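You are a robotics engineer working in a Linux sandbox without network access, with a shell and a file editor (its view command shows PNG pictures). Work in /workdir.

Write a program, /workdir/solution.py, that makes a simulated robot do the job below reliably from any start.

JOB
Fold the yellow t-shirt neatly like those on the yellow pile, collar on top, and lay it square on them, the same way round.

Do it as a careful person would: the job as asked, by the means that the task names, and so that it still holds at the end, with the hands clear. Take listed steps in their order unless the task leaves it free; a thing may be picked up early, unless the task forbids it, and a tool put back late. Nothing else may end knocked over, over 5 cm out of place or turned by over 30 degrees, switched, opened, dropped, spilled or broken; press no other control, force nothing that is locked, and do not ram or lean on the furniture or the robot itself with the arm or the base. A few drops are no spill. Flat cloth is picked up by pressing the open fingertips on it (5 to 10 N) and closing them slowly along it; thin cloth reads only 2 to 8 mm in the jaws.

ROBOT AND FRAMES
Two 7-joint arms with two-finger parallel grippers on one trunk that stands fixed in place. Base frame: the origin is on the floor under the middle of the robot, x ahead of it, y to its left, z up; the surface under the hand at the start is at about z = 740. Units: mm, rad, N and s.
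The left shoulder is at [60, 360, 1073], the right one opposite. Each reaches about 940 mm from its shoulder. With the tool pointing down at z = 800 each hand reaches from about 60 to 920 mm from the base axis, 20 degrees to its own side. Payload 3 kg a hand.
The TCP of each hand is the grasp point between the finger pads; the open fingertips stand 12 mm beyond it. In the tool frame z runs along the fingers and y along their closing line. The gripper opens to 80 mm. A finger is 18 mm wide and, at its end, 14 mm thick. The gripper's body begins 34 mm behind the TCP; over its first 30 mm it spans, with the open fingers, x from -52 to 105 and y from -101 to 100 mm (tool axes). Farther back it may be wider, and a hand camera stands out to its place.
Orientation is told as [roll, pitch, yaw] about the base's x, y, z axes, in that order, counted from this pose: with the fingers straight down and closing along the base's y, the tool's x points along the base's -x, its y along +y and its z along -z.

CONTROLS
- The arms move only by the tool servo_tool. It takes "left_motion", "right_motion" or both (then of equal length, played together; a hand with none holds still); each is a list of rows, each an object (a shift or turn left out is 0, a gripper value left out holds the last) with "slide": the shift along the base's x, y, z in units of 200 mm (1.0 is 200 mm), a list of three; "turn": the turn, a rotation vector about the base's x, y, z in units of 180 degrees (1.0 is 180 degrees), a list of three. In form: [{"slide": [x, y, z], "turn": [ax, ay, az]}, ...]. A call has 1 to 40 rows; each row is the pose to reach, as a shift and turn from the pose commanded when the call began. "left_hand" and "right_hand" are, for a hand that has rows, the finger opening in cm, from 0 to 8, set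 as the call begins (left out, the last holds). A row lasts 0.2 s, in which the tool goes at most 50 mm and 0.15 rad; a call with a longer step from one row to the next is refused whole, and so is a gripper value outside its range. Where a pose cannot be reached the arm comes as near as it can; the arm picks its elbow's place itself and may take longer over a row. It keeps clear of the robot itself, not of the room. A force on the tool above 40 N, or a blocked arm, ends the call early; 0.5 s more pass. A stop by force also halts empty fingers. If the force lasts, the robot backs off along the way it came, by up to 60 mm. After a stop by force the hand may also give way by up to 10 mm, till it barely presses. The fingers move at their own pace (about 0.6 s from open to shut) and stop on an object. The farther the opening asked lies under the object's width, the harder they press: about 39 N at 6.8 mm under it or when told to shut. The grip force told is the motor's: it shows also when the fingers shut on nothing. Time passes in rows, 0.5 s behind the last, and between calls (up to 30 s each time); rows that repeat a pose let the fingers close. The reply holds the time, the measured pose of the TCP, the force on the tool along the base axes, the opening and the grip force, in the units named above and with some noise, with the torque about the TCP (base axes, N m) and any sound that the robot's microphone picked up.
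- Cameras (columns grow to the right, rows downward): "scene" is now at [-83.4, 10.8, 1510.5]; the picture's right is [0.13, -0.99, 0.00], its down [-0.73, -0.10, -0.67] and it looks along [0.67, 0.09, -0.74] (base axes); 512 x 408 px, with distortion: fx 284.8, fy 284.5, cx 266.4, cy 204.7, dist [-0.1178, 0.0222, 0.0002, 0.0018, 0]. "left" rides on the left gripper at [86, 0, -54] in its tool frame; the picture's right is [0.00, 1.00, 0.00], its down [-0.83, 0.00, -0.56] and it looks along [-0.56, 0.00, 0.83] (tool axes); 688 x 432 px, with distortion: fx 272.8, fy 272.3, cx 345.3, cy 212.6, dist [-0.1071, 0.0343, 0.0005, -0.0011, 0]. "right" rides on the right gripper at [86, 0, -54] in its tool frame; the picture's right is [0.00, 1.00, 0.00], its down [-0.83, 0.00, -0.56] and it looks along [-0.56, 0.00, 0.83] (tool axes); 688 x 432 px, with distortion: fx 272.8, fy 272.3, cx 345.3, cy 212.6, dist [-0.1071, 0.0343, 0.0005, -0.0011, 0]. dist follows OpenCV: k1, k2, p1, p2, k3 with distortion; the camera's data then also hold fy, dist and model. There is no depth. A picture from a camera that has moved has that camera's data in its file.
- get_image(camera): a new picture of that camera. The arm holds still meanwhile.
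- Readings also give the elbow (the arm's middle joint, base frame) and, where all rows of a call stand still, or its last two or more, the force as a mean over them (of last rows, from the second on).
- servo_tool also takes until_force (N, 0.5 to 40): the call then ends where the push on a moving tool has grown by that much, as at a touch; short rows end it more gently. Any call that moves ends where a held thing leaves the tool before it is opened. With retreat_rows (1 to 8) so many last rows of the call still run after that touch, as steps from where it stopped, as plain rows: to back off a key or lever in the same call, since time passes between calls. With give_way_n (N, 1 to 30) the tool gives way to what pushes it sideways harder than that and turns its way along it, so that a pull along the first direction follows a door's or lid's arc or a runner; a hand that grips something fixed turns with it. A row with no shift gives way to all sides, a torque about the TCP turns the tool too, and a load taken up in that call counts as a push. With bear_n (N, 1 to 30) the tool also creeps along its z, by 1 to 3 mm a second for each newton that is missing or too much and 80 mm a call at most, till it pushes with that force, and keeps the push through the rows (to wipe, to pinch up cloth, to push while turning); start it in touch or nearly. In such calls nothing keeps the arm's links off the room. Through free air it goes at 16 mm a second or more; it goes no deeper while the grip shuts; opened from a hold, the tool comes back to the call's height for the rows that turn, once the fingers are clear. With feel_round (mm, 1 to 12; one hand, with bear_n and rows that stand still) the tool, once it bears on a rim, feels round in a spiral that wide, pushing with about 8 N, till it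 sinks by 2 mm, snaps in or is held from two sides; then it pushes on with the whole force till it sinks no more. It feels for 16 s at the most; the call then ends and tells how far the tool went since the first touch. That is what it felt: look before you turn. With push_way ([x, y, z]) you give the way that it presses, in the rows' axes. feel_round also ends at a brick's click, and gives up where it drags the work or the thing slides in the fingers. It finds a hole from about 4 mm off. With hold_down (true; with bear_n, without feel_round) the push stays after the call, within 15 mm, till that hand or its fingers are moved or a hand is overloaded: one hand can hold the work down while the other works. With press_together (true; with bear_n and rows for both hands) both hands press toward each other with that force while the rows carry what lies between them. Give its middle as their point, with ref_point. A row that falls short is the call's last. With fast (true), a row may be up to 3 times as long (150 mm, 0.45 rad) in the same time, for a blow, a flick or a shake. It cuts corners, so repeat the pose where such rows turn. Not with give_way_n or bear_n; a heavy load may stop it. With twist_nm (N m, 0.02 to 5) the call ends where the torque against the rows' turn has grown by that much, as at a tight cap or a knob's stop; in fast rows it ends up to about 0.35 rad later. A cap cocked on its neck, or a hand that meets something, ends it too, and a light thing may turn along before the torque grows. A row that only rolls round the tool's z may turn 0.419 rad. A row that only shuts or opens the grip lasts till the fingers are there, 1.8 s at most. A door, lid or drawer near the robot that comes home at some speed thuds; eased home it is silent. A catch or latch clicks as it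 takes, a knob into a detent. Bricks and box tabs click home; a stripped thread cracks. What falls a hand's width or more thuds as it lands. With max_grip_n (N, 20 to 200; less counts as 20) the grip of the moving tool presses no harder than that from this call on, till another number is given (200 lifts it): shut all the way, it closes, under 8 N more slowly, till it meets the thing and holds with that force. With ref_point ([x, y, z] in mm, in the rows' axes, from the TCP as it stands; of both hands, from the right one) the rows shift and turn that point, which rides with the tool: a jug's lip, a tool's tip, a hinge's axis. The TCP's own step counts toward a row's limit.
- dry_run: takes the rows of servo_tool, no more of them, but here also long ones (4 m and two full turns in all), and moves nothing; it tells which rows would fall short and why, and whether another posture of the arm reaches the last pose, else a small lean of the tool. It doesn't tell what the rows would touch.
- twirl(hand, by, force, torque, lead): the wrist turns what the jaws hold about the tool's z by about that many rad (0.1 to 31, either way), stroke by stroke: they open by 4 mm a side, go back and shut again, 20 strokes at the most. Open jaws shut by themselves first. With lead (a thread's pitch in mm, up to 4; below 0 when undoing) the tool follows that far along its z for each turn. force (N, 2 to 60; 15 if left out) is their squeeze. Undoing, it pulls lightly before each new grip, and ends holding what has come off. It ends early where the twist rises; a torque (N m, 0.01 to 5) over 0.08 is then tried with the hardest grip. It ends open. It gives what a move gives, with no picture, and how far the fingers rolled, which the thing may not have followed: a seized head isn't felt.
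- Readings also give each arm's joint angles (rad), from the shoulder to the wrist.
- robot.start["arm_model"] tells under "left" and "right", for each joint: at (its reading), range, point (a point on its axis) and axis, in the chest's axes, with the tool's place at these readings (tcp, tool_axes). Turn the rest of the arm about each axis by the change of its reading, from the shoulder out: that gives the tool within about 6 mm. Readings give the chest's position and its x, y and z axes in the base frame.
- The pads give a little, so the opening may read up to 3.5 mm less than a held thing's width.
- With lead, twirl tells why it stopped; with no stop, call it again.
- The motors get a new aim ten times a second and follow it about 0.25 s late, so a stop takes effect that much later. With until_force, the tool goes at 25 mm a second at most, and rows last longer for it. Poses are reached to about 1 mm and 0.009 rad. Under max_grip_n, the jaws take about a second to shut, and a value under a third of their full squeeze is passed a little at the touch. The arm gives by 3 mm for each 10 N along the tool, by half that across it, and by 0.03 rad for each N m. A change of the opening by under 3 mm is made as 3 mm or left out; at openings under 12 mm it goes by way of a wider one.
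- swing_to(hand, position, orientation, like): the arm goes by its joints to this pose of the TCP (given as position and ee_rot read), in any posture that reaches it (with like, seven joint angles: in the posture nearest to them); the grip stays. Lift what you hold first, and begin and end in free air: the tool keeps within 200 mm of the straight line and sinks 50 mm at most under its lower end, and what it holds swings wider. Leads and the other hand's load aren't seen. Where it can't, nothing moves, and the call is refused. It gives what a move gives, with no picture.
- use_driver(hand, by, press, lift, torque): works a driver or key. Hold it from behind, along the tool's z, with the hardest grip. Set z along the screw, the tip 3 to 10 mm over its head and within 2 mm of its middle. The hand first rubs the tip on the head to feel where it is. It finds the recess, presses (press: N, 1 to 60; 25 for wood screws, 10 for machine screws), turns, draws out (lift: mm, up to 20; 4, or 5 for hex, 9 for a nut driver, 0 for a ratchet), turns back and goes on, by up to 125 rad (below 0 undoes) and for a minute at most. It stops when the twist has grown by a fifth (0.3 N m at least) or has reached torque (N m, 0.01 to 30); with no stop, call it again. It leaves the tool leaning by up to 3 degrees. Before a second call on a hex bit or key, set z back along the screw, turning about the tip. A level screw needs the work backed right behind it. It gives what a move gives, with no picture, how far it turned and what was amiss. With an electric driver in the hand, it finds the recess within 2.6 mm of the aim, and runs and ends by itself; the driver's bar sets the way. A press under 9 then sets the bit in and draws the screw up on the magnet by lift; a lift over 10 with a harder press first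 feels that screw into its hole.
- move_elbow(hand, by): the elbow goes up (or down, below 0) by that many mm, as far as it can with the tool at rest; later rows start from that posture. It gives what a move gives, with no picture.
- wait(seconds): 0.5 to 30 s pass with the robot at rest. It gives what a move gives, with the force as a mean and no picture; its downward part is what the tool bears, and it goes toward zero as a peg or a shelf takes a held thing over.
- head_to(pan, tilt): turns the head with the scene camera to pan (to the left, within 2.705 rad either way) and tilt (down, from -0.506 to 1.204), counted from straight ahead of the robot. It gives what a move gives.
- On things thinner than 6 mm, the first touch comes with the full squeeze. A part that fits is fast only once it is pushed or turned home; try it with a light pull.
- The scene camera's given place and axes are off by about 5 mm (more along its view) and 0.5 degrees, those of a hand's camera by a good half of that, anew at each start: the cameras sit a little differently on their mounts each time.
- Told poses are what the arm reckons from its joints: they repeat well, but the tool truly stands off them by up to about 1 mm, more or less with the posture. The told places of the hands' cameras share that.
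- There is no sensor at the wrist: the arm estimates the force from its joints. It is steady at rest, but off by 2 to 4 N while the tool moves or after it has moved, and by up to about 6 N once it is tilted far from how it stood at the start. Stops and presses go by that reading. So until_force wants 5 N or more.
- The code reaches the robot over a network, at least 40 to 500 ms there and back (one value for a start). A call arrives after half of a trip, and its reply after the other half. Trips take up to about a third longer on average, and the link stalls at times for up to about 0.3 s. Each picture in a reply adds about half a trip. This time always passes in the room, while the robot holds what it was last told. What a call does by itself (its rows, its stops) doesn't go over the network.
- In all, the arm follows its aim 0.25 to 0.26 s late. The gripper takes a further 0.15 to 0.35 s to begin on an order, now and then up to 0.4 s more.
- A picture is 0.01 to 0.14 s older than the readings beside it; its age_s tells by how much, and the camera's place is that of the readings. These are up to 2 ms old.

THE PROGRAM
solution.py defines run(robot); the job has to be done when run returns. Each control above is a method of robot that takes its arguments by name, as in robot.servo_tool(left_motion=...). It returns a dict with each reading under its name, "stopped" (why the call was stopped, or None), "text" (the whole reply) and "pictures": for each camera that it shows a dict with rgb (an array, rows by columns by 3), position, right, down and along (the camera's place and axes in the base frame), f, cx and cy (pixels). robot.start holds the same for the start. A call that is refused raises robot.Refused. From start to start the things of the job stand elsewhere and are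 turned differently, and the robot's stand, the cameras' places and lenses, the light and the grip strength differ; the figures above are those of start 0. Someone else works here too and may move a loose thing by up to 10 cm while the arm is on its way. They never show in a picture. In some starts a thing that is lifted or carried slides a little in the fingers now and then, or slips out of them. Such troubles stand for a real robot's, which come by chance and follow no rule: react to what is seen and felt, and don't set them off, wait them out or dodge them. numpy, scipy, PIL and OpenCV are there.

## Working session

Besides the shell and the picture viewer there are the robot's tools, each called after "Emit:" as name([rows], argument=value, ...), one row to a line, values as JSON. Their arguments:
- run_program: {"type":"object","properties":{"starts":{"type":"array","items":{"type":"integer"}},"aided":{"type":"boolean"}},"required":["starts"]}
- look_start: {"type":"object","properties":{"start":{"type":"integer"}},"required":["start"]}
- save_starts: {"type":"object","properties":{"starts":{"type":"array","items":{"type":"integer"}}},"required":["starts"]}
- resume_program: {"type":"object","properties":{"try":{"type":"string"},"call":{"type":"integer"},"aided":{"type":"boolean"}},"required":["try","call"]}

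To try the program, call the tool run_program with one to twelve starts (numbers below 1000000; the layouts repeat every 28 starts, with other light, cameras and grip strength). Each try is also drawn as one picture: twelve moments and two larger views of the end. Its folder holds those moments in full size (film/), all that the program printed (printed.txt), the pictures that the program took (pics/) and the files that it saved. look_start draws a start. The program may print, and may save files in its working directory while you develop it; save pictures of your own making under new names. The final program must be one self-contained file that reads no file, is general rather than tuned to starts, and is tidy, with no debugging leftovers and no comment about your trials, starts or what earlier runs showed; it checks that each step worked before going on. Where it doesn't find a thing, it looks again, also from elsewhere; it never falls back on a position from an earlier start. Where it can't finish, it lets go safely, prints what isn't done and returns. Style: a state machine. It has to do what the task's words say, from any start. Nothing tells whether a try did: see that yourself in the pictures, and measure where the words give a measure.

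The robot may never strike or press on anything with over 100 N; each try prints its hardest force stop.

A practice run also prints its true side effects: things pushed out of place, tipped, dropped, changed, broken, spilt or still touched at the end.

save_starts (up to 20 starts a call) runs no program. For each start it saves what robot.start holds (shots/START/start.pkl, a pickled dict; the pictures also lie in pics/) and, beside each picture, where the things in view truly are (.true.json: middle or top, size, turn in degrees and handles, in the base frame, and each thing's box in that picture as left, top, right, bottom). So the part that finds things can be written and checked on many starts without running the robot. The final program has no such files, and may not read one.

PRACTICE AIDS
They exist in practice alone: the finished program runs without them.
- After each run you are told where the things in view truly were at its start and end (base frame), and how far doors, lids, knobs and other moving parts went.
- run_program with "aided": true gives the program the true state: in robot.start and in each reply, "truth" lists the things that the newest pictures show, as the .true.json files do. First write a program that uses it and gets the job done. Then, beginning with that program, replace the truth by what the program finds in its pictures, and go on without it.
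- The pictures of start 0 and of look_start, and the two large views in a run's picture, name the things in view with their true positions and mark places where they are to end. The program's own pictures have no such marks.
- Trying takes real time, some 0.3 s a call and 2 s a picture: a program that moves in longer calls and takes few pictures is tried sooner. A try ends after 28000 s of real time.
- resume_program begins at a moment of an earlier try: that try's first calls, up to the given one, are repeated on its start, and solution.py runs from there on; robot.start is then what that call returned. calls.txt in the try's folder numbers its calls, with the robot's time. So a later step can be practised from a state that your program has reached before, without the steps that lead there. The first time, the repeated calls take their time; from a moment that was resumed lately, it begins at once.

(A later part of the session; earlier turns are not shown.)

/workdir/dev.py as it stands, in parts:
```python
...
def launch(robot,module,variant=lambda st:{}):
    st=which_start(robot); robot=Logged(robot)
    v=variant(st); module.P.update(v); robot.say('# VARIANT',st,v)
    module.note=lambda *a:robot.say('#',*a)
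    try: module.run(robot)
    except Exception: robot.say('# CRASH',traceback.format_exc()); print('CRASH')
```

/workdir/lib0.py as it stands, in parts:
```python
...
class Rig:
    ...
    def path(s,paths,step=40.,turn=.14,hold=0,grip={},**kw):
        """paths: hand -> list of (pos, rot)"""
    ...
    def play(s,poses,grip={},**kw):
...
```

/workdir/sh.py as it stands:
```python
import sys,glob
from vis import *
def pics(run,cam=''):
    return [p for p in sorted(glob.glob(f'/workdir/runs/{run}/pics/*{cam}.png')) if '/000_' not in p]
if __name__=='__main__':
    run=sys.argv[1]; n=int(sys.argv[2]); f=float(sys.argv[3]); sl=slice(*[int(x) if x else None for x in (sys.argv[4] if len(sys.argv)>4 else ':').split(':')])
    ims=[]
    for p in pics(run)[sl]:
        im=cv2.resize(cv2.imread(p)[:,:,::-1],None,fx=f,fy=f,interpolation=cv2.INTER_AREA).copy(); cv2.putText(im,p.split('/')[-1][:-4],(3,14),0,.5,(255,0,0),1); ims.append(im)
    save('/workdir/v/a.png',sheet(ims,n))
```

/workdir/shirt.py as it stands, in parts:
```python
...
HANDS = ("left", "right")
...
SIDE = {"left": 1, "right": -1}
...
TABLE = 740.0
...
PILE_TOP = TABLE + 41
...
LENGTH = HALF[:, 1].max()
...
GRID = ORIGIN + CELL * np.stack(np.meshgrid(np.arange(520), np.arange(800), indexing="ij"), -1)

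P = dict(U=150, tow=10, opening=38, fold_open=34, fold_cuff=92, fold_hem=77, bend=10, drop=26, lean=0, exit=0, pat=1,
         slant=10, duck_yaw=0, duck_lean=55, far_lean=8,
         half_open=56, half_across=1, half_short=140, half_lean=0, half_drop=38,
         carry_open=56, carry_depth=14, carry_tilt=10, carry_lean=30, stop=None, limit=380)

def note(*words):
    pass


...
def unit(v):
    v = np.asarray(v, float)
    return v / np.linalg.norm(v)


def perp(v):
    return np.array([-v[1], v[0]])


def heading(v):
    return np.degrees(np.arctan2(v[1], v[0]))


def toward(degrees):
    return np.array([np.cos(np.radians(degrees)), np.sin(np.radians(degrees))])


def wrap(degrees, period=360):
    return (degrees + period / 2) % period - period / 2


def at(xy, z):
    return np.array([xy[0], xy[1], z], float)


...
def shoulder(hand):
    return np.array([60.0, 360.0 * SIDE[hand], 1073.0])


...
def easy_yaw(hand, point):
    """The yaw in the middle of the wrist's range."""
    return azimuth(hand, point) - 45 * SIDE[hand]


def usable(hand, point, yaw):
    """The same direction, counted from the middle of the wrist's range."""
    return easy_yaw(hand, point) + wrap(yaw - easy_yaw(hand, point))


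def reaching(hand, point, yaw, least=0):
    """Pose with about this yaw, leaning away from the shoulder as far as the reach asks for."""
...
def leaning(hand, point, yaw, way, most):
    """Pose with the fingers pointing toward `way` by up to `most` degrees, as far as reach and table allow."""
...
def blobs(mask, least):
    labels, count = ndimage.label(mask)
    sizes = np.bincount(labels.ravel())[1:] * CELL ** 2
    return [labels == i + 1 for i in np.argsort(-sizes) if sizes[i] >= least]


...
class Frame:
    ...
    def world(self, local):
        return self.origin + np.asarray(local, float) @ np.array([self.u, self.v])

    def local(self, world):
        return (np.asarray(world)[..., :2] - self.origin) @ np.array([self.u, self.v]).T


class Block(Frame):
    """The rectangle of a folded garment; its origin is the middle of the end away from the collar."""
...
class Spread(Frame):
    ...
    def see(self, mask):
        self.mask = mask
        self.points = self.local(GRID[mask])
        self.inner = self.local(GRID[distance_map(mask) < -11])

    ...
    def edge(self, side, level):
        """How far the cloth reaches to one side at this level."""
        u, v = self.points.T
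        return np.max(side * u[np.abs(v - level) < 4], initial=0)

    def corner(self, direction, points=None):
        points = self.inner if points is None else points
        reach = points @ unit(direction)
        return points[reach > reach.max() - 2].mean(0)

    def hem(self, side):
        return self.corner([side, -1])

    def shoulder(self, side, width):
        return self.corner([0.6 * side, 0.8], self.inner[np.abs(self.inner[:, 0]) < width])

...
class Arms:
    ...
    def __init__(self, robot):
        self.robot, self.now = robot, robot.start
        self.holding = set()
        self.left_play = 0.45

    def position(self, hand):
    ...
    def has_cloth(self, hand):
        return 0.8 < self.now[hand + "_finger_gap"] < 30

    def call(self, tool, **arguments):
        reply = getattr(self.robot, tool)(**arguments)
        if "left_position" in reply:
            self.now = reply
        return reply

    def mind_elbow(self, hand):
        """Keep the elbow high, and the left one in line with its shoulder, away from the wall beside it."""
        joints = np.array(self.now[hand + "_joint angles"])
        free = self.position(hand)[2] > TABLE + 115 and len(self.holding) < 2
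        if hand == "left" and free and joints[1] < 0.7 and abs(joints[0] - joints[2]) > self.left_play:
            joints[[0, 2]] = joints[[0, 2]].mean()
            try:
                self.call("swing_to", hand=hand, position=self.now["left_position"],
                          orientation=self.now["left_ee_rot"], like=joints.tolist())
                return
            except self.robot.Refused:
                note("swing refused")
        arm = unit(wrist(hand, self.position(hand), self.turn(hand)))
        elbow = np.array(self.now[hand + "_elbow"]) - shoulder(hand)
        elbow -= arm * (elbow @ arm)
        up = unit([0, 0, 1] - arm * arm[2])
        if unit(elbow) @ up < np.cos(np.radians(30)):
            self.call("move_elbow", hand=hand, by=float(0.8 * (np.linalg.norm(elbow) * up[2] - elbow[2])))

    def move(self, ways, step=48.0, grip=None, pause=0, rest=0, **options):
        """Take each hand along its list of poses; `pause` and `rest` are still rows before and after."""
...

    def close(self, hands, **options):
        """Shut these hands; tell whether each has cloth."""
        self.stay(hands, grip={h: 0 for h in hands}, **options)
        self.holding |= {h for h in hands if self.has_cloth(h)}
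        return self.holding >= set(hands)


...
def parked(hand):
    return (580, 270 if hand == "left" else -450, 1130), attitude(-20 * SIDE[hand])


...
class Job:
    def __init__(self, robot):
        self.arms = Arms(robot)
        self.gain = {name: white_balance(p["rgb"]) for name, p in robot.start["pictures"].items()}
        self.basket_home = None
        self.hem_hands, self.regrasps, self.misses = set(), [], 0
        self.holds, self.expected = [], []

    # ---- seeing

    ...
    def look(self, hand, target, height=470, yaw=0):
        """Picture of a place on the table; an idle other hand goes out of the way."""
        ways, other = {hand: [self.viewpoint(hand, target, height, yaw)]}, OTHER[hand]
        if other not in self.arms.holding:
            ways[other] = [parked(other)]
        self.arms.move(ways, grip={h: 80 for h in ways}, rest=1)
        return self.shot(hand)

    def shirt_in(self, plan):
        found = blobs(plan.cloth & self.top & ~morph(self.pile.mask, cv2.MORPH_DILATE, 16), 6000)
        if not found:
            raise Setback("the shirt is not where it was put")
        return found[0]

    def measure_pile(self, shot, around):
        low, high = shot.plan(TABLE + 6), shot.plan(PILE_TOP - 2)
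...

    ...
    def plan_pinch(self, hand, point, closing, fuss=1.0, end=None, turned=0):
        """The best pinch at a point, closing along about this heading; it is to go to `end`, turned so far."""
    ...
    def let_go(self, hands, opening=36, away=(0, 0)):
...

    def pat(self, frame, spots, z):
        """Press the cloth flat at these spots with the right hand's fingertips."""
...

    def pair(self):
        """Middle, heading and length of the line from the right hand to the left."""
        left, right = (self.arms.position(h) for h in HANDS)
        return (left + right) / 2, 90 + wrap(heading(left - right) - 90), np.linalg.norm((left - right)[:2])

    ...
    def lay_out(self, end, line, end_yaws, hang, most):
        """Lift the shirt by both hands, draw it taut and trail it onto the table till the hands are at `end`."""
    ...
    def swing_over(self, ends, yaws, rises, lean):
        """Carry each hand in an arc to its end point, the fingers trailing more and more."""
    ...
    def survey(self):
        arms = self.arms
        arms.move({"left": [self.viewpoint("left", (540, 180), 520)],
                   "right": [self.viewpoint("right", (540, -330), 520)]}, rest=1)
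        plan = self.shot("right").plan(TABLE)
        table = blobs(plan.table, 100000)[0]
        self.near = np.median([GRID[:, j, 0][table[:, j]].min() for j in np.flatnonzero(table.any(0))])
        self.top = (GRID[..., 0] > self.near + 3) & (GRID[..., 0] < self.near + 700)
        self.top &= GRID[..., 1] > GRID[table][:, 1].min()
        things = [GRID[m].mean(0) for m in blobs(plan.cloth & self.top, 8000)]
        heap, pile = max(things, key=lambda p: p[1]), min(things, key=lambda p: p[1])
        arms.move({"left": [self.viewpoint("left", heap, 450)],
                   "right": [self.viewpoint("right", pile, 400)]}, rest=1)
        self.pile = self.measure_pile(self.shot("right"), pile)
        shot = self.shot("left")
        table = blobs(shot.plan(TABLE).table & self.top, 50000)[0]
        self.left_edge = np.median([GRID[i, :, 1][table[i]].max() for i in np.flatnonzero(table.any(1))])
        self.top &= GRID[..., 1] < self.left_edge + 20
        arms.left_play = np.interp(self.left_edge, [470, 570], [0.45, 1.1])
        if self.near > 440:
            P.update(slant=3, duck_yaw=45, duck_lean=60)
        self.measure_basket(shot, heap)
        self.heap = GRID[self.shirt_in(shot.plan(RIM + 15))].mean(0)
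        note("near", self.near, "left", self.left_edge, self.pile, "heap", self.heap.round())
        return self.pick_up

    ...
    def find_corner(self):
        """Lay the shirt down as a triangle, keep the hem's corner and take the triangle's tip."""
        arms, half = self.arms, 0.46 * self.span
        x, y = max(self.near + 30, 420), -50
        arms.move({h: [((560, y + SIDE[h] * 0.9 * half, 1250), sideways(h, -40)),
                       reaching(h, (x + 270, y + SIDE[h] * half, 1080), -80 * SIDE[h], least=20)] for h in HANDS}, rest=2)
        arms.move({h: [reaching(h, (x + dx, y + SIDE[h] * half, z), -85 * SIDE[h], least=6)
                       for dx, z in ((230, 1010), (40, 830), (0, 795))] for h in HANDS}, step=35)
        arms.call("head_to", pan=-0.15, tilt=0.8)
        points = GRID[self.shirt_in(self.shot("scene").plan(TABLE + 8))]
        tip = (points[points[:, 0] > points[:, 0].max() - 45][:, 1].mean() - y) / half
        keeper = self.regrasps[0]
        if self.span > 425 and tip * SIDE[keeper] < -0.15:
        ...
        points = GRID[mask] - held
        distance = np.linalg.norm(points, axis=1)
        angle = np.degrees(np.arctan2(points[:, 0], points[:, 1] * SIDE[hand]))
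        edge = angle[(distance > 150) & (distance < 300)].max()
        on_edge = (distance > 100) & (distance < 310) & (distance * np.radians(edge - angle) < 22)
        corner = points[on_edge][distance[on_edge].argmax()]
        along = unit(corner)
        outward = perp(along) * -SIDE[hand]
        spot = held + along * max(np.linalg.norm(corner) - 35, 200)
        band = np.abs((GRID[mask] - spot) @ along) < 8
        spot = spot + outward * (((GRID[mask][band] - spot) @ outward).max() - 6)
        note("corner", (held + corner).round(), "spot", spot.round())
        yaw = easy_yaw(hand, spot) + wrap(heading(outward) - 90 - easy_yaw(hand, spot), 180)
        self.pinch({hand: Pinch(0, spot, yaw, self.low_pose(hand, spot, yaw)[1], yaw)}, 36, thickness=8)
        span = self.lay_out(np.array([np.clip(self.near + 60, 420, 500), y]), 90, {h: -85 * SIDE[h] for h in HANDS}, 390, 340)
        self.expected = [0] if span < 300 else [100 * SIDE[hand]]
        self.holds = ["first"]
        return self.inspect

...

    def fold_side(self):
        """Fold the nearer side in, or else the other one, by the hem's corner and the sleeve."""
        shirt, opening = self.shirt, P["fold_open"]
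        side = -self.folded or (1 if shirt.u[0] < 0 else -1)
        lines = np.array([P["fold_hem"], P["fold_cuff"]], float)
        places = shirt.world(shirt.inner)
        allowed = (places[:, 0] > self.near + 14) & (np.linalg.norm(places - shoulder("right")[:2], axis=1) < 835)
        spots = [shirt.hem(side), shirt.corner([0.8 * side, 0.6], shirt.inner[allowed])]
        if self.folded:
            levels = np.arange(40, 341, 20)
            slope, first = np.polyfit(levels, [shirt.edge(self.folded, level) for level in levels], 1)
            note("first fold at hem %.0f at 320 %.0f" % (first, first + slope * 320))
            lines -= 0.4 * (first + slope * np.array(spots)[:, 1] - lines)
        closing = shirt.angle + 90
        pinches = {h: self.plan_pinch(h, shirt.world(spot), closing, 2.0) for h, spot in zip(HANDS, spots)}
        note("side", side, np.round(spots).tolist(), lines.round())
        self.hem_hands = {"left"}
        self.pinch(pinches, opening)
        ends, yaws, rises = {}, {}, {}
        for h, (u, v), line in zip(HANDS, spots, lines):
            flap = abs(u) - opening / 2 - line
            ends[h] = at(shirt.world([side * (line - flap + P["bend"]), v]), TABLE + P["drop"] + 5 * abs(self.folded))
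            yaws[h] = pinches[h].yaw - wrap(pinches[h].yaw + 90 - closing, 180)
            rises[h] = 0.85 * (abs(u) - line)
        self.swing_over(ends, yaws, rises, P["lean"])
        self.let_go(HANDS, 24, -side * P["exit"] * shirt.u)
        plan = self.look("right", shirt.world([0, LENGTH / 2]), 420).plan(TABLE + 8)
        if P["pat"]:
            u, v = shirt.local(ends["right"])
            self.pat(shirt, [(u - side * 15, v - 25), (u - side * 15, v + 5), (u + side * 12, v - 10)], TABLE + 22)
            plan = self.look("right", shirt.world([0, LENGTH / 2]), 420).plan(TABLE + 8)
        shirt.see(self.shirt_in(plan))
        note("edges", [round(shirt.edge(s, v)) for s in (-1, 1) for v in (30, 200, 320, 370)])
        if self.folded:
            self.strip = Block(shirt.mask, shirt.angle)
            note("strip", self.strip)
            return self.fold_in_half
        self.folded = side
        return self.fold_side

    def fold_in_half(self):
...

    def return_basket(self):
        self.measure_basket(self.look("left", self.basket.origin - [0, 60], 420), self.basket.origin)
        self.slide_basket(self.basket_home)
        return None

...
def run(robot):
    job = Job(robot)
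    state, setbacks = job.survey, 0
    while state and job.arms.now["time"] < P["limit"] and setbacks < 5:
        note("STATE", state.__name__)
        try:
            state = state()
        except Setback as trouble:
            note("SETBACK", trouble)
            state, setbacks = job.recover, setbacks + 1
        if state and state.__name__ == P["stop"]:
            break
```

View /workdir/v/a.png

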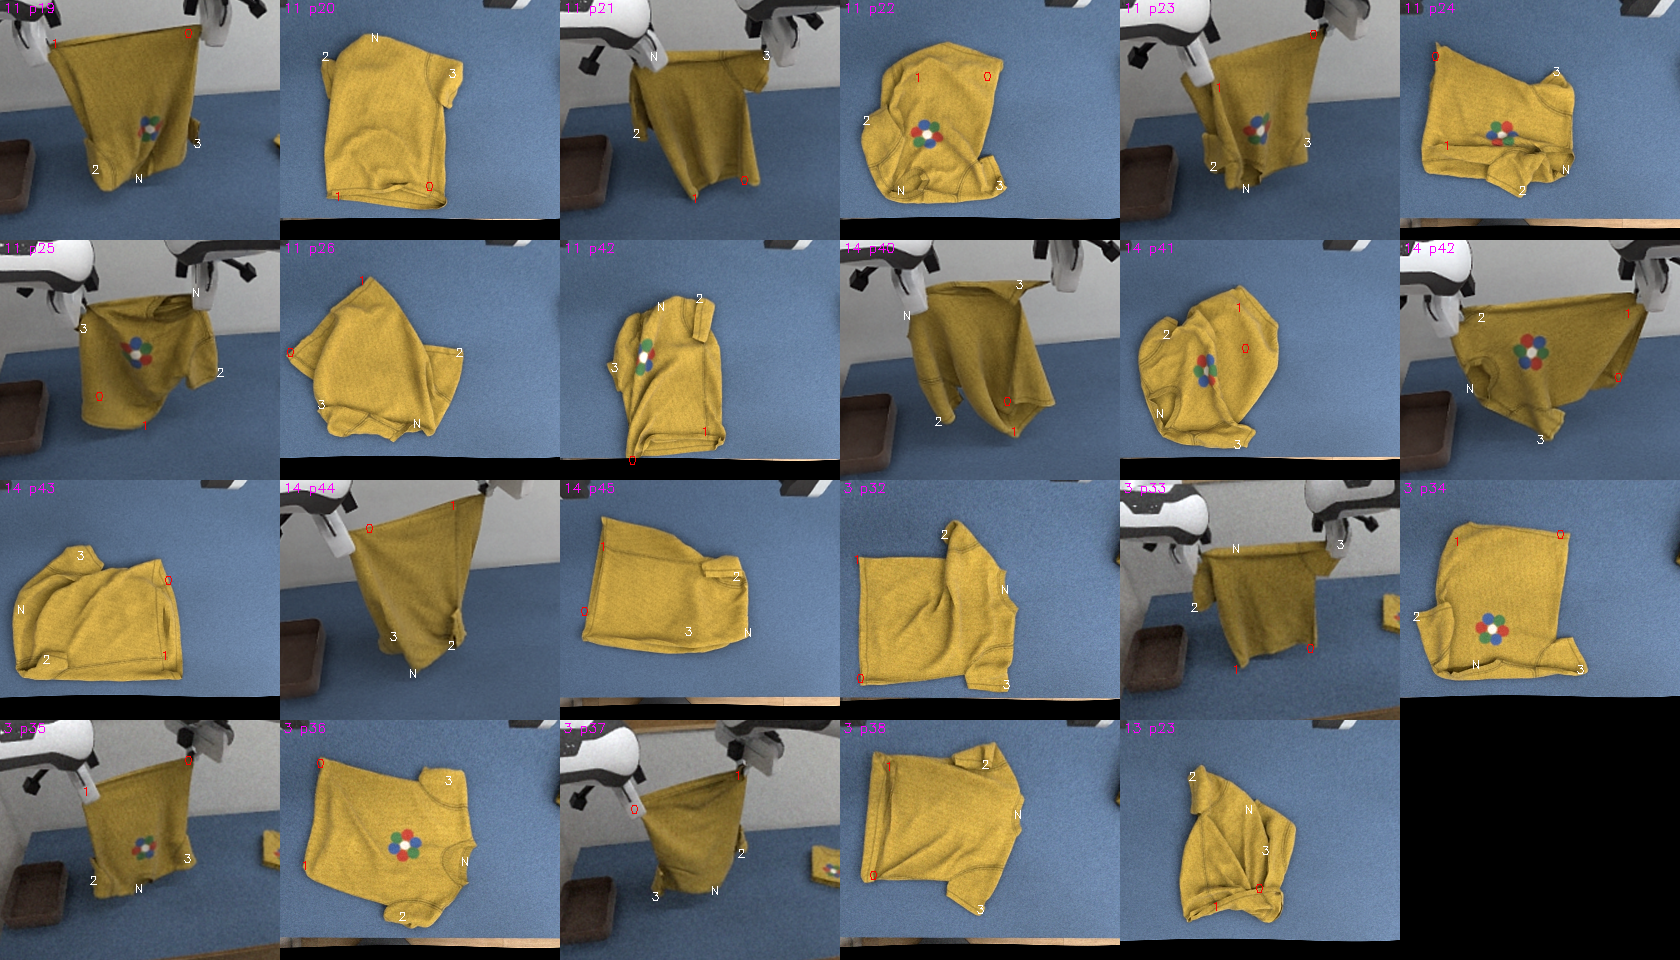

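```bash
cd /workdir && cp shirt.py shirt_014.py && python - <<'EOF'
import re
s=open('shirt.py').read()
def rep(a,b,n=1):
    global s
    assert s.count(a)>=1,a
    s=s.replace(a,b) if n==0 else s.replace(a,b,n)
rep('''P = dict(U=150, tow=10, opening=38, fold_open=34, fold_cuff=92, fold_hem=77, bend=10, drop=26, lean=0, exit=0, pat=1,
         slant=10, duck_yaw=0, duck_lean=55, far_lean=8,
         half_open=56, half_across=1, half_short=140, half_lean=0, half_drop=38,
         carry_open=56, carry_depth=14, carry_tilt=10, carry_lean=30, stop=None, limit=380)''',
'''P = dict(U=150, tow=10, opening=38, fold_open=34, fold_cuff=90, fold_hem=60, bend=10, drop=42, lean=35, exit=25, pat=1,
         slant=10, duck_yaw=0, duck_lean=55, far_lean=8,
         half_open=56, upper=215, half_lean=35, half_drop=52, corner=0,
         carry_open=56, carry_depth=14, carry_tilt=10, carry_lean=0, stop=None, limit=380)''')
# elbows
rep('''        self.left_play = 0.45
''','''        self.grips = 0
        self.play = {"left": 0.45, "right": 1.2}
''')
rep('''        """Keep the elbow high, and the left one in line with its shoulder, away from the wall beside it."""''',
    '''        """Keep the elbow high and in line with its shoulder, away from the trunk and the wall."""''')
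rep('''        if hand == "left" and free and joints[1] < 0.7 and abs(joints[0] - joints[2]) > self.left_play:''',
    '''        if free and joints[1] < 0.7 and abs(joints[0] - joints[2]) > self.play[hand]:''')
rep('''position=self.now["left_position"],
                          orientation=self.now["left_ee_rot"], like''','''position=self.now[hand + "_position"],
                          orientation=self.now[hand + "_ee_rot"], like''')
rep('arms.left_play = ','arms.play["left"] = ')
rep('''        self.holding |= {h for h in hands if self.has_cloth(h)}
''','''        self.holding |= {h for h in hands if self.has_cloth(h)}
        self.grips += 1
''')
rep('''    def close(self, hands, **options):''','''    def park(self, hand):
        """Swing an empty hand to its resting pose, in the posture that the arm had at the start."""
        point, turn = parked(hand)
        try:
            self.call("swing_to", hand=hand, position=list(point), orientation=turn.as_euler("xyz").tolist(),
                      like=list(self.robot.start[hand + "_joint angles"]))
        except self.robot.Refused:
            self.move({hand: [(point, turn)]})

    def close(self, hands, **options):''')
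# find_corner reach
rep('''        arms, half = self.arms, 0.46 * self.span
        x, y = max(self.near + 30, 420), -50
''','''        arms, half = self.arms, 0.445 * self.span
        x = max(self.near + 10, 420)
        y = -50 - SIDE[self.regrasps[0]] * (x - 420)
''')
rep('''        spot = held + along * max(np.linalg.norm(corner) - 35, 200)
''','''        spot = held + along * max(np.linalg.norm(corner) - 35, 200)
        while np.linalg.norm(spot - shoulder(hand)[:2]) > 815 and np.linalg.norm(spot - held) > 160:
            spot -= 5 * along
''')
rep('''self.lay_out(np.array([np.clip(self.near + 60, 420, 500), y]), 90''','''self.lay_out(np.array([np.clip(self.near + 60, 420, 500), -50]), 90''')
# side folds by a true reflection
a=s.index('    def fold_side(self):'); b=s.index('    def return_basket(self):')
s=s[:a]+'''    def fold_side(self):
        """Fold the nearer side in, or else the other one, by the hem's corner and the sleeve."""
        shirt, opening = self.shirt, P["fold_open"]
        side = -self.folded or (1 if shirt.u[0] < 0 else -1)
        levels, edges = np.array([10, 335]), np.array([P["fold_hem"], P["fold_cuff"]], float)
        places = shirt.world(shirt.inner)
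        allowed = (places[:, 0] > self.near + 14) & (np.linalg.norm(places - shoulder("right")[:2], axis=1) < 835)
        spots = [shirt.hem(side), shirt.corner([0.8 * side, 0.6], shirt.inner[allowed])]
        if self.folded:
            samples = np.arange(40, 341, 20)
            first = np.polyval(np.polyfit(samples, [shirt.edge(self.folded, level) for level in samples], 1), levels)
            note("first fold", first.round())
            edges -= 0.5 * (first - edges)
        crease = np.column_stack([side * (edges - [14, 4]), levels])
        outward = -side * perp(unit(crease[1] - crease[0]))
        closing = shirt.angle + 90
        pinches = {h: self.plan_pinch(h, shirt.world(spot), closing, 2.0) for h, spot in zip(HANDS, spots)}
        note("side", side, np.round(spots).tolist(), edges.round())
        self.hem_hands = {"left"}
        self.pinch(pinches, opening)
        ends, yaws, rises = {}, {}, {}
        for h, spot in zip(HANDS, spots):
            flap = (spot - crease[0]) @ outward
            end = shirt.world(spot - (2 * flap - opening / 2 - P["bend"]) * outward)
            ends[h] = at(end, TABLE + P["drop"] + 5 * abs(self.folded))
            yaws[h] = pinches[h].yaw - wrap(pinches[h].yaw + 90 - closing, 180)
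            rises[h] = 0.85 * flap
        self.swing_over(ends, yaws, rises, P["lean"])
        self.let_go(HANDS, 24, -side * P["exit"] * shirt.u)
        self.arms.move({"left": [parked("left")]})
        u, v = shirt.local(ends["right"])
        self.pat(shirt, [(u - side * 15, v - 25), (u - side * 15, v + 5), (u + side * 12, v - 10)], TABLE + 22)
        shirt.see(self.shirt_in(self.look("right", shirt.world([0, LENGTH / 2]), 420).plan(TABLE + 8)))
        note("edges", [round(shirt.edge(s, v)) for s in (-1, 1) for v in (30, 200, 320, 370)])
        if self.folded:
            self.strip = Block(shirt.mask, shirt.angle)
            note("strip", self.strip)
            return self.fold_in_half
        self.folded = side
        return self.fold_side

    def fold_in_half(self):
        strip, hand = self.strip, "right"
        level = 2 * (strip.length - P["upper"]) - 58
        end = strip.world([0, level])
        pinch = self.plan_pinch(hand, strip.world([0, 16]), strip.angle, 2.0, end)
        self.hem_hands = set()
        self.pinch({hand: pinch}, P["half_open"], thickness=14, scoop=strip.angle)
        self.swing_over({hand: at(end, TABLE + P["half_drop"])}, {hand: pinch.end_yaw}, {hand: 145}, P["half_lean"])
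        self.let_go([hand], 44, 35 * strip.v)
        self.look(hand, strip.world([0, 0.75 * strip.length]), 360)
        self.pat(strip, [(0, level + 10), (-32, level - 5), (32, level - 5), (0, level - 40)], TABLE + 30)
        shot = self.look(hand, strip.world([0, 0.75 * strip.length]), 360)
        self.packet = Block(self.shirt_in(shot.plan(TABLE + 16)), strip.angle)
        note("packet", self.packet, "collar half %.0f" % (strip.length - strip.local(self.packet.origin)[1]))
        return self.stack

    def stack(self):
        arms, packet, hand = self.arms, self.packet, "right"
        self.pile = pile = self.measure_pile(self.look(hand, self.pile.middle, 400), self.pile.middle)
        note("pile", pile)
        points = packet.local(GRID[packet.mask])
        spot = np.array([0.0, P["carry_depth"]])
        if P["corner"]:
            reach = points @ unit([-1, -1])
            spot = points[reach > reach.max() - 3].mean(0) + 16 * unit([1, 1])
        way = unit([0, packet.length / 2] - spot)
        hang = ((points - spot) @ way).max()
        lifted, laid = packet.angle + heading(way) - 90, pile.angle - heading(way) + 90
        end = pile.world([-spot[0], spot[1] - 6 + (pile.length + 12 - packet.length - 12) / 2])
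        pinch = self.plan_pinch(hand, packet.world(spot), lifted, 3.0, end, wrap(laid - lifted + 180))
        self.hem_hands = set()
        self.pinch({hand: pinch}, P["carry_open"], thickness=26, scoop=lifted)
        arms.move({hand: [reaching(hand, at(packet.world(spot + along * hang * way), TABLE + 15 + up * hang), pinch.yaw)
                          for along, up in ((0.15, 0.35), (0.4, 0.75), (0.75, 1.0), (0.8, 1.35))]}, step=30)
        self.shot("scene")
        yaw = pinch.yaw + wrap(laid - lifted + 180)

        def pose(along, z, lean=0):
            return leaning(hand, at(end + along * toward(laid), z), yaw, laid, lean)

        arms.move({hand: [pose(hang + 22, PILE_TOP + hang + 45)]}, step=30, rest=4)
        self.shot("scene")
        arms.move({hand: [pose(hang + 12, PILE_TOP + hang - 5), pose(45, PILE_TOP + 65, P["carry_lean"]),
                          pose(0, PILE_TOP + 32, P["carry_lean"])]}, step=20, rest=1)
        self.let_go([hand], 40, -20 * toward(laid))
        for again in (0, 1, 2):
            plan = self.look(hand, pile.middle, 360).plan(PILE_TOP + 12)
            mask = min(blobs(plan.cloth, 20000), key=lambda m: np.linalg.norm(GRID[m].mean(0) - pile.middle))
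            note("result", Block(mask, pile.angle))
            if again == 0:
                self.pat(pile, [(0, 22), (-45, 25), (45, 25), (30, 120), (-30, 120), (-30, 170), (30, 170)], PILE_TOP + 26)
            if again == 1:
                self.smooth(pile, (40, 100, 160), PILE_TOP + 26)
        return self.return_basket

'''+s[b:]
rep('''    def pair(self):''','''    def smooth(self, frame, levels, z):
        """Set the fingertips on the middle line and part them, to draw out a crease."""
        yaw = min(usable("right", frame.origin, frame.angle + np.array([0, 180])),
                  key=lambda yaw: abs(yaw - easy_yaw("right", frame.origin)))
        for level in levels:
            above, on = (reaching("right", at(frame.world([0, level]), z + up), yaw) for up in (55, 0))
            self.arms.move({"right": [above, above, above, on]}, grip={"right": 30}, step=30)
            self.arms.move({"right": [above]}, grip={"right": 58}, pause=4)

    def pair(self):''')
# recovery
rep('''        self.holds, self.expected = [], []
        if arms.holding:
            self.regrasps''','''        for hand in HANDS:
            if hand not in arms.holding:
                arms.park(hand)
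        if self.again:
            return self.again
        self.holds, self.expected = [], []
        if arms.holding:
            self.regrasps''')
rep('''        try:
            state = state()
        except Setback as trouble:
            note("SETBACK", trouble)
''','''        grips = job.arms.grips
        try:
            state = state()
        except Setback as trouble:
            note("SETBACK", trouble)
            if state != job.recover:
                untouched = job.arms.grips == grips and state in (job.fold_side, job.fold_in_half, job.stack)
                job.again = state if untouched and job.again != state else None
''')
rep('''        self.basket_home = None
''','''        self.basket_home = self.again = None
''')
open('shirt.py','w').write(s)
EOF
cat mock.py | head -80
```

```text
import sys,pickle,numpy as np,traceback
from scipy.spatial.transform import Rotation as Rot
import shirt as S, kin, hybrid
from vis import load
from sh import pics
class Mock:
    Refused=RuntimeError
    def __init__(s,st):
        s.start=pickle.load(open(f'shots/{st}/start.pkl','rb')); s.ps=pics(f'007_start{st}'); s.n=0
        s.pose={h:(np.array(s.start[h+'_position']),Rot.identity()) for h in S.HANDS}; s.gap={h:80 for h in S.HANDS}; s.t=0; s.ht=(0,.8)
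    def reply(s,**k):
        r=dict(time=s.t,stopped=None,text='',**k); r['head pan, tilt']=s.ht
        for h in S.HANDS: r.update({h+'_position':s.pose[h][0].tolist(),h+'_ee_rot':s.pose[h][1].as_euler('xyz').tolist(),h+'_finger_gap':s.gap[h],h+'_wrist_force':[0,0,8],h+'_elbow':[60,360*S.SIDE[h],1400],h+'_joint angles':[.1,.2,.1,2,0,1,0]})
        return r
    def head_to(s,pan,tilt): s.ht=(pan,tilt); s.t+=1; return s.reply()
    def move_elbow(s,**k): return s.reply()
    def swing_to(s,**k): return s.reply()
    def servo_tool(s,**k):
        for h in S.HANDS:
            rows=k.get(h+'_motion')
            if not rows: continue
            assert 1<=len(rows)<=40
            p0,q0=s.pose[h]; pp,qq=p0,q0; worst=0
            for r in rows:
                p=p0+200*np.array(r['slide']); q=Rot.from_rotvec(np.pi*np.array(r['turn']))*q0
                assert np.linalg.norm(p-pp)<=50 and (q*qq.inv()).magnitude()<=.15,(np.linalg.norm(p-pp),(q*qq.inv()).magnitude())
                pp,qq=p,q; e=S.extension(h,p,q)
                if e>worst: worst,wp=e,(p.round(),q.as_euler('xyz',degrees=True).round())
            if worst>716: print('   UNREACH',hybrid.caller()[3:6],h,'%.0f'%worst,*wp)
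            s.pose[h]=(pp,qq)
            if h+'_hand' in k: s.gap[h]=k[h+'_hand']*10 or 3
            n=len(rows)
        s.t+=.2*n+.7; return s.reply()
    def get_image(s,camera):
        c=hybrid.caller(); i=s.n if 'survey' in c else 1 if 'stack' in c else 2; s.n+=1
        return s.reply(pictures={camera:load(s.ps[i])})
if __name__=='__main__':
    st,angle,face,plan=int(sys.argv[1]),float(sys.argv[2]),int(sys.argv[3]),sys.argv[4]
    hybrid.install(angle,face); S.P.update(lean=35,drop=42,exit=25,half_lean=50,half_drop=70,half_across=int(plan=='A'))
    def slide(s,goal): s.basket=goal; s.to_basket=S.distance_map(S.filled(goal.world([[-95,-130],[95,-130],[95,130],[-95,130]])))
    S.Job.slide_basket=slide
    S.note=lambda *a:print('#',*a) if '-v' in sys.argv or a[0]=='pinch' and float(a[3].split()[1])>45 or a[0]=='SETBACK' or a[0].startswith('pair') or a[0]=='lean' else None
    print('=====',sys.argv[1:]); m=Mock(st); S.run(m); print('time',m.t)
```

```bash
cd /workdir && sed -i "s/S.P.update(lean=35,drop=42,exit=25,half_lean=50,half_drop=70,half_across=int(plan=='A'))/S.P.update(corner=int(plan=='A'),limit=900)/" mock.py && python mock.py 3 0 0 A -v | tail -32; for st in 16 0 22; do python mock.py $st 0 0 A | tail -12; done; python mock.py 6 0 0 B | tail
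```

```text
# STATE inspect
# inspect 1665 up 0 Spread(644,120 a-90.0 ov1.00 top-0 hem [-143.   13.] [142.  13.] cuff [-223.  314.] [223. 314.] area 138)
# collar tips [[-65.0, 405.0], [66.0, 405.0]]
# STATE fold_side
# side 1 [[141.0, 13.0], [222.0, 315.0]] [60. 90.]
# pinch left [503. 107.] cost 2 yaw -90 pitch -2 end -90
# pinch right [ 422. -194.] cost 2 yaw 90 pitch -2 end 90
# lean left 32
# lean right 32
# edges [156, 152, 240, 160, 84, 84, 84, 84]
# STATE fold_side
# first fold [84. 84.]
# side -1 [[-143.0, 13.0], [-223.0, 314.0]] [48. 93.]
# pinch left [787. 107.] cost 2 yaw -90 pitch -2 end -90
# pinch right [ 867. -194.] cost 104 yaw 45 pitch -18 end 45
# lean left 32
# lean right 35
# edges [86, 86, 86, 86, 84, 84, 84, 84]
# strip Block(645,-84 a-90.0 172x410 out-1 fill0.98)
# STATE fold_in_half
# pinch right [645. 105.] cost 3 yaw 180 pitch -2 end 180
# lean right 35
# packet Block(645,-182 a-90.0 172x218 out-1 fill1.00) collar half 216
# STATE stack
# pile Block(754,-594 a-24.2 181x217 out2 fill0.94)
# pinch right [717. -87.] cost 3 yaw 143 pitch -2 end 103
# result Block(750,-595 a-24.1 175x208 out1 fill0.94)
# result Block(750,-595 a-24.1 175x208 out1 fill0.94)
# result Block(750,-595 a-24.1 175x208 out1 fill0.94)
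# STATE return_basket
# basket [651. 104.] [264. 194.] 8.4
time 341.1999999999998
# pair cost 593 room 279
# pinch left [881.  93.] cost 100 yaw -195 pitch 30 end -108
# pinch right [ 881. -191.] cost 93 yaw 150 pitch 30 end 222
# pair cost 45 room 115
# lean left 14
# lean right 32
# pinch left [823.  23.] cost 116 yaw -45 pitch -18 end -45
# pinch right [ 889. -286.] cost 114 yaw 135 pitch 30 end 135
# lean left 35
# lean right 35
# lean right 35
time 347.2
# pair cost 34 room 281
# pair cost 478 room 278
# pair cost 51 room 108
# lean left 17
# lean right 32
   UNREACH ['move', 'let_go', 'fold_side'] left 718 [724.  24. 892.] [-17.   2. -90.]
# pinch left [823.  43.] cost 82 yaw -60 pitch -18 end -60
# pinch right [ 887. -267.] cost 124 yaw 135 pitch 30 end 135
# lean left 32
# lean right 35
# lean right 35
time 347.2
===== ['22', '0', '0', 'A']
# pair cost 6 room 280
# pair cost 413 room 277
# pair cost 16 room 96
# lean left 32
# lean right 32
# lean left 32
# lean right 32
# lean right 35
time 341.79999999999984
===== ['6', '0', '0', 'B']
# pair cost 6 room 280
# pair cost 419 room 277
# pair cost 26 room 94
# lean left 32
# lean right 32
# lean left 32
# lean right 32
# lean right 35
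time 340.79999999999995
```

```bash
cd /workdir && cat > solution.py <<'EOF'
import sys
sys.path.insert(0,'/workdir')
import shirt,dev
C1=dict(corner=0,fold_hem=60,fold_cuff=90); C2=dict(corner=0,fold_hem=50,fold_cuff=88,half_lean=0,half_drop=42,carry_lean=30)
K1=dict(corner=1,fold_hem=60,fold_cuff=90); K2=dict(corner=1,fold_hem=70,fold_cuff=92,half_lean=50,half_drop=68,carry_lean=30)
V={2:C1,12:C1,16:C1,4:C2,18:C2,1:C2,5:K1,22:K1,9:K1,13:K2,7:K2,19:K2}
def run(robot):
    dev.launch(robot,shirt,lambda st:dict(V[st],limit=385,stop='return_basket'))
EOF
```

```text
(no output)
```

Emit:
run_program(starts=[2,12,16,4,18,1,5,22,9,13,7,19], aided=true)

```text
start 2: the program ran to its end; ended at 347 s after 154 calls; force stops 0; side effects: none; picture: runs/015_start2/film.png
truly, at the start (base frame, mm): yellow t-shirt middle [698.0, 123.0, 778.0], its own corners (two of the hem, then the upper outer ends) [[682.0, 90.0, 746.0], [678.0, 149.0, 746.0], [649.0, 202.0, 746.0], [749.0, 91.0, 746.0]], the middle of its top edge [698.0, 167.0, 792.0], 19% lying open; felt basket middle [690.0, 132.0, 770.0], turned -76.0 degrees
truly, at the end (base frame, mm): yellow t-shirt middle [560.0, -673.0, 794.0], its own corners (two of the hem, then the upper outer ends) [[618.0, -676.0, 788.0], [615.0, -642.0, 783.0], [637.0, -698.0, 794.0], [580.0, -589.0, 784.0]], the middle of its top edge [668.0, -602.0, 783.0], 27% lying open; folded yellow t-shirt middle [592.0, -650.0, 771.0], turned -62.0 degrees; folded yellow t-shirt middle [594.0, -661.0, 750.0], turned -65.0 degrees; felt basket middle [691.0, 365.0, 770.0], turned -90.0 degrees

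start 12: the program ran to its end; ended at 387 s after 179 calls; force stops 0; side effects: none; picture: runs/015_start12/film.png
truly, at the start (base frame, mm): yellow t-shirt middle [548.0, 305.0, 778.0], its own corners (two of the hem, then the upper outer ends) [[531.0, 272.0, 746.0], [528.0, 331.0, 746.0], [500.0, 385.0, 746.0], [598.0, 272.0, 746.0]], the middle of its top edge [548.0, 349.0, 792.0], 19% lying open; felt basket middle [539.0, 313.0, 770.0], turned -77.0 degrees
truly, at the end (base frame, mm): yellow t-shirt middle [549.0, -151.0, 753.0], its own corners (two of the hem, then the upper outer ends) [[573.0, -228.0, 758.0], [502.0, -228.0, 749.0], [601.0, -218.0, 759.0], [500.0, -198.0, 749.0]], the middle of its top edge [534.0, -264.0, 742.0], 26% lying open; folded yellow t-shirt middle [471.0, -419.0, 771.0], turned -120.0 degrees; folded yellow t-shirt middle [465.0, -420.0, 750.0], turned -122.0 degrees; felt basket middle [539.0, 395.0, 770.0], turned -90.0 degrees

start 16: the program ran to its end; ended at 425 s after 175 calls; force stops 0; side effects: none; picture: runs/015_start16/film.png
truly, at the start (base frame, mm): yellow t-shirt middle [704.0, 103.0, 778.0], its own corners (two of the hem, then the upper outer ends) [[685.0, 71.0, 746.0], [685.0, 130.0, 746.0], [661.0, 186.0, 746.0], [752.0, 67.0, 746.0]], the middle of its top edge [707.0, 147.0, 792.0], 18% lying open; felt basket middle [696.0, 112.0, 770.0], turned -81.0 degrees
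truly, at the end (base frame, mm): yellow t-shirt middle [701.0, -684.0, 797.0], its own corners (two of the hem, then the upper outer ends) [[718.0, -720.0, 791.0], [762.0, -645.0, 786.0], [755.0, -707.0, 798.0], [772.0, -665.0, 796.0]], the middle of its top edge [822.0, -658.0, 783.0], 25% lying open; folded yellow t-shirt middle [723.0, -667.0, 771.0], turned -70.0 degrees; folded yellow t-shirt middle [726.0, -673.0, 750.0], turned -73.0 degrees; felt basket middle [697.0, 368.0, 770.0], turned -90.0 degrees

start 4: the program ran to its end; ended at 436 s after 172 calls; force stops 0; side effects: none; picture: runs/015_start4/film.png
truly, at the start (base frame, mm): yellow t-shirt middle [704.0, 139.0, 778.0], its own corners (two of the hem, then the upper outer ends) [[677.0, 114.0, 746.0], [694.0, 171.0, 746.0], [686.0, 231.0, 746.0], [741.0, 92.0, 746.0]], the middle of its top edge [719.0, 181.0, 792.0], 19% lying open; felt basket middle [699.0, 150.0, 770.0], turned -96.0 degrees
truly, at the end (base frame, mm): yellow t-shirt middle [580.0, -534.0, 797.0], its own corners (two of the hem, then the upper outer ends) [[600.0, -565.0, 791.0], [632.0, -502.0, 784.0], [636.0, -558.0, 783.0], [620.0, -605.0, 787.0]], the middle of its top edge [696.0, -579.0, 783.0], 23% lying open; folded yellow t-shirt middle [613.0, -541.0, 771.0], turned -107.0 degrees; folded yellow t-shirt middle [608.0, -549.0, 750.0], turned -110.0 degrees; felt basket middle [699.0, 396.0, 770.0], turned -90.0 degrees

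start 18: the program ran to its end; ended at 395 s after 150 calls; force stops 0; side effects: none; picture: runs/015_start18/film.png
truly, at the start (base frame, mm): yellow t-shirt middle [696.0, 236.0, 778.0], its own corners (two of the hem, then the upper outer ends) [[679.0, 203.0, 746.0], [676.0, 263.0, 746.0], [649.0, 316.0, 746.0], [746.0, 203.0, 746.0]], the middle of its top edge [697.0, 280.0, 792.0], 19% lying open
truly, at the end (base frame, mm): yellow t-shirt middle [540.0, -487.0, 795.0], its own corners (two of the hem, then the upper outer ends) [[565.0, -501.0, 794.0], [592.0, -455.0, 791.0], [610.0, -529.0, 783.0], [595.0, -450.0, 782.0]], the middle of its top edge [662.0, -480.0, 789.0], 26% lying open; folded yellow t-shirt middle [572.0, -474.0, 771.0], turned -82.0 degrees; folded yellow t-shirt middle [574.0, -478.0, 750.0], turned -84.0 degrees; felt basket middle [688.0, 401.0, 770.0], turned -90.0 degrees

start 1: the program ran to its end; ended at 398 s after 153 calls; force stops 0; side effects: none; picture: runs/015_start1/film.png
truly, at the start (base frame, mm): yellow t-shirt middle [600.0, 200.0, 778.0], its own corners (two of the hem, then the upper outer ends) [[584.0, 167.0, 746.0], [580.0, 226.0, 746.0], [552.0, 280.0, 746.0], [651.0, 167.0, 746.0]], the middle of its top edge [601.0, 244.0, 792.0], 18% lying open; felt basket middle [592.0, 209.0, 770.0], turned -77.0 degrees
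truly, at the end (base frame, mm): yellow t-shirt middle [583.0, -553.0, 795.0], its own corners (two of the hem, then the upper outer ends) [[641.0, -552.0, 792.0], [634.0, -510.0, 783.0], [671.0, -564.0, 789.0], [624.0, -484.0, 785.0]], the middle of its top edge [690.0, -496.0, 783.0], 26% lying open; folded yellow t-shirt middle [597.0, -540.0, 771.0], turned -63.0 degrees; folded yellow t-shirt middle [599.0, -551.0, 750.0], turned -65.0 degrees; felt basket middle [592.0, 398.0, 770.0], turned -90.0 degrees

start 5: the program ran to its end; ended at 416 s after 161 calls; force stops 0; side effects: none; picture: runs/015_start5/film.png
truly, at the start (base frame, mm): yellow t-shirt middle [698.0, 141.0, 778.0], its own corners (two of the hem, then the upper outer ends) [[692.0, 104.0, 746.0], [670.0, 159.0, 746.0], [627.0, 202.0, 746.0], [756.0, 125.0, 746.0]], the middle of its top edge [684.0, 183.0, 792.0], 18% lying open; felt basket middle [687.0, 146.0, 770.0], turned -59.0 degrees
truly, at the end (base frame, mm): yellow t-shirt middle [557.0, -689.0, 794.0], its own corners (two of the hem, then the upper outer ends) [[525.0, -685.0, 804.0], [621.0, -692.0, 787.0], [622.0, -715.0, 787.0], [653.0, -696.0, 782.0]], the middle of its top edge [681.0, -669.0, 783.0], 29% lying open; folded yellow t-shirt middle [593.0, -690.0, 771.0], turned -97.0 degrees; folded yellow t-shirt middle [590.0, -704.0, 750.0], turned -99.0 degrees; felt basket middle [690.0, 360.0, 770.0], turned -90.0 degrees

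start 22: the program ran to its end; ended at 399 s after 182 calls; force stops 1, the hardest at 40 N; side effects: none; picture: runs/015_start22/film.png
truly, at the start (base frame, mm): yellow t-shirt middle [513.0, 163.0, 778.0], its own corners (two of the hem, then the upper outer ends) [[488.0, 136.0, 746.0], [502.0, 194.0, 746.0], [490.0, 253.0, 746.0], [552.0, 117.0, 746.0]], the middle of its top edge [526.0, 205.0, 792.0], 18% lying open; felt basket middle [508.0, 174.0, 770.0], turned -93.0 degrees
truly, at the end (base frame, mm): yellow t-shirt middle [580.0, -85.0, 746.0], its own corners (two of the hem, then the upper outer ends) [[634.0, 101.0, 757.0], [742.0, 119.0, 752.0], [745.0, -190.0, 741.0], [444.0, -185.0, 759.0]], the middle of its top edge [514.0, -269.0, 742.0], 68% lying open; felt basket middle [508.0, 364.0, 770.0], turned -90.0 degrees

start 9: the program ran to its end; ended at 191 s after 120 calls; force stops 1, the hardest at 40 N; side effects: painting tee is still touched; picture: runs/015_start9/film.png
truly, at the start (base frame, mm): yellow t-shirt middle [719.0, 179.0, 778.0], its own corners (two of the hem, then the upper outer ends) [[688.0, 159.0, 746.0], [714.0, 212.0, 746.0], [716.0, 273.0, 746.0], [747.0, 126.0, 746.0]], the middle of its top edge [740.0, 218.0, 792.0], 19% lying open; felt basket middle [715.0, 191.0, 770.0], turned -106.0 degrees
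truly, at the end (base frame, mm): yellow t-shirt middle [482.0, -159.0, 822.0], its own corners (two of the hem, then the upper outer ends) [[423.0, -266.0, 849.0], [599.0, -123.0, 749.0], [549.0, -204.0, 827.0], [459.0, -69.0, 756.0]], the middle of its top edge [464.0, -168.0, 991.0], 22% lying open

start 13: the program ran to its end; ended at 398 s after 168 calls; force stops 0; side effects: none; picture: runs/015_start13/film.png
truly, at the start (base frame, mm): yellow t-shirt middle [499.0, 96.0, 778.0], its own corners (two of the hem, then the upper outer ends) [[464.0, 83.0, 746.0], [502.0, 129.0, 746.0], [517.0, 187.0, 746.0], [514.0, 38.0, 746.0]], the middle of its top edge [529.0, 129.0, 792.0], 18% lying open; felt basket middle [498.0, 108.0, 770.0], turned -119.0 degrees
truly, at the end (base frame, mm): yellow t-shirt middle [474.0, -648.0, 787.0], its own corners (two of the hem, then the upper outer ends) [[592.0, -634.0, 785.0], [512.0, -715.0, 786.0], [529.0, -706.0, 784.0], [502.0, -502.0, 741.0]], the middle of its top edge [594.0, -670.0, 783.0], 33% lying open; folded yellow t-shirt middle [485.0, -672.0, 771.0], turned -101.0 degrees; folded yellow t-shirt middle [481.0, -683.0, 750.0], turned -104.0 degrees; felt basket middle [500.0, 366.0, 770.0], turned -90.0 degrees

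start 7: the program ran to its end; ended at 389 s after 175 calls; force stops 0; side effects: none; picture: runs/015_start7/film.png
truly, at the start (base frame, mm): yellow t-shirt middle [571.0, 102.0, 778.0], its own corners (two of the hem, then the upper outer ends) [[546.0, 74.0, 746.0], [558.0, 133.0, 746.0], [544.0, 191.0, 746.0], [611.0, 58.0, 746.0]], the middle of its top edge [582.0, 145.0, 792.0], 19% lying open; felt basket middle [564.0, 113.0, 770.0], turned -91.0 degrees
truly, at the end (base frame, mm): yellow t-shirt middle [548.0, -60.0, 748.0], its own corners (two of the hem, then the upper outer ends) [[605.0, 151.0, 753.0], [572.0, 141.0, 769.0], [533.0, -204.0, 757.0], [481.0, -165.0, 752.0]], the middle of its top edge [508.0, -246.0, 743.0], 47% lying open; felt basket middle [563.0, 368.0, 770.0], turned -90.0 degrees

start 19: the program ran to its end; ended at 404 s after 170 calls; force stops 0; side effects: none; picture: runs/015_start19/film.png
truly, at the start (base frame, mm): yellow t-shirt middle [700.0, 103.0, 778.0], its own corners (two of the hem, then the upper outer ends) [[680.0, 72.0, 746.0], [683.0, 132.0, 746.0], [661.0, 188.0, 746.0], [747.0, 66.0, 746.0]], the middle of its top edge [705.0, 147.0, 792.0], 18% lying open; felt basket middle [693.0, 113.0, 770.0], turned -83.0 degrees
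truly, at the end (base frame, mm): yellow t-shirt middle [638.0, -67.0, 750.0], its own corners (two of the hem, then the upper outer ends) [[671.0, 77.0, 760.0], [677.0, 81.0, 771.0], [579.0, -170.0, 760.0], [586.0, -200.0, 746.0]], the middle of its top edge [615.0, -254.0, 742.0], 45% lying open; felt basket middle [693.0, 367.0, 770.0], turned -90.0 degrees
```

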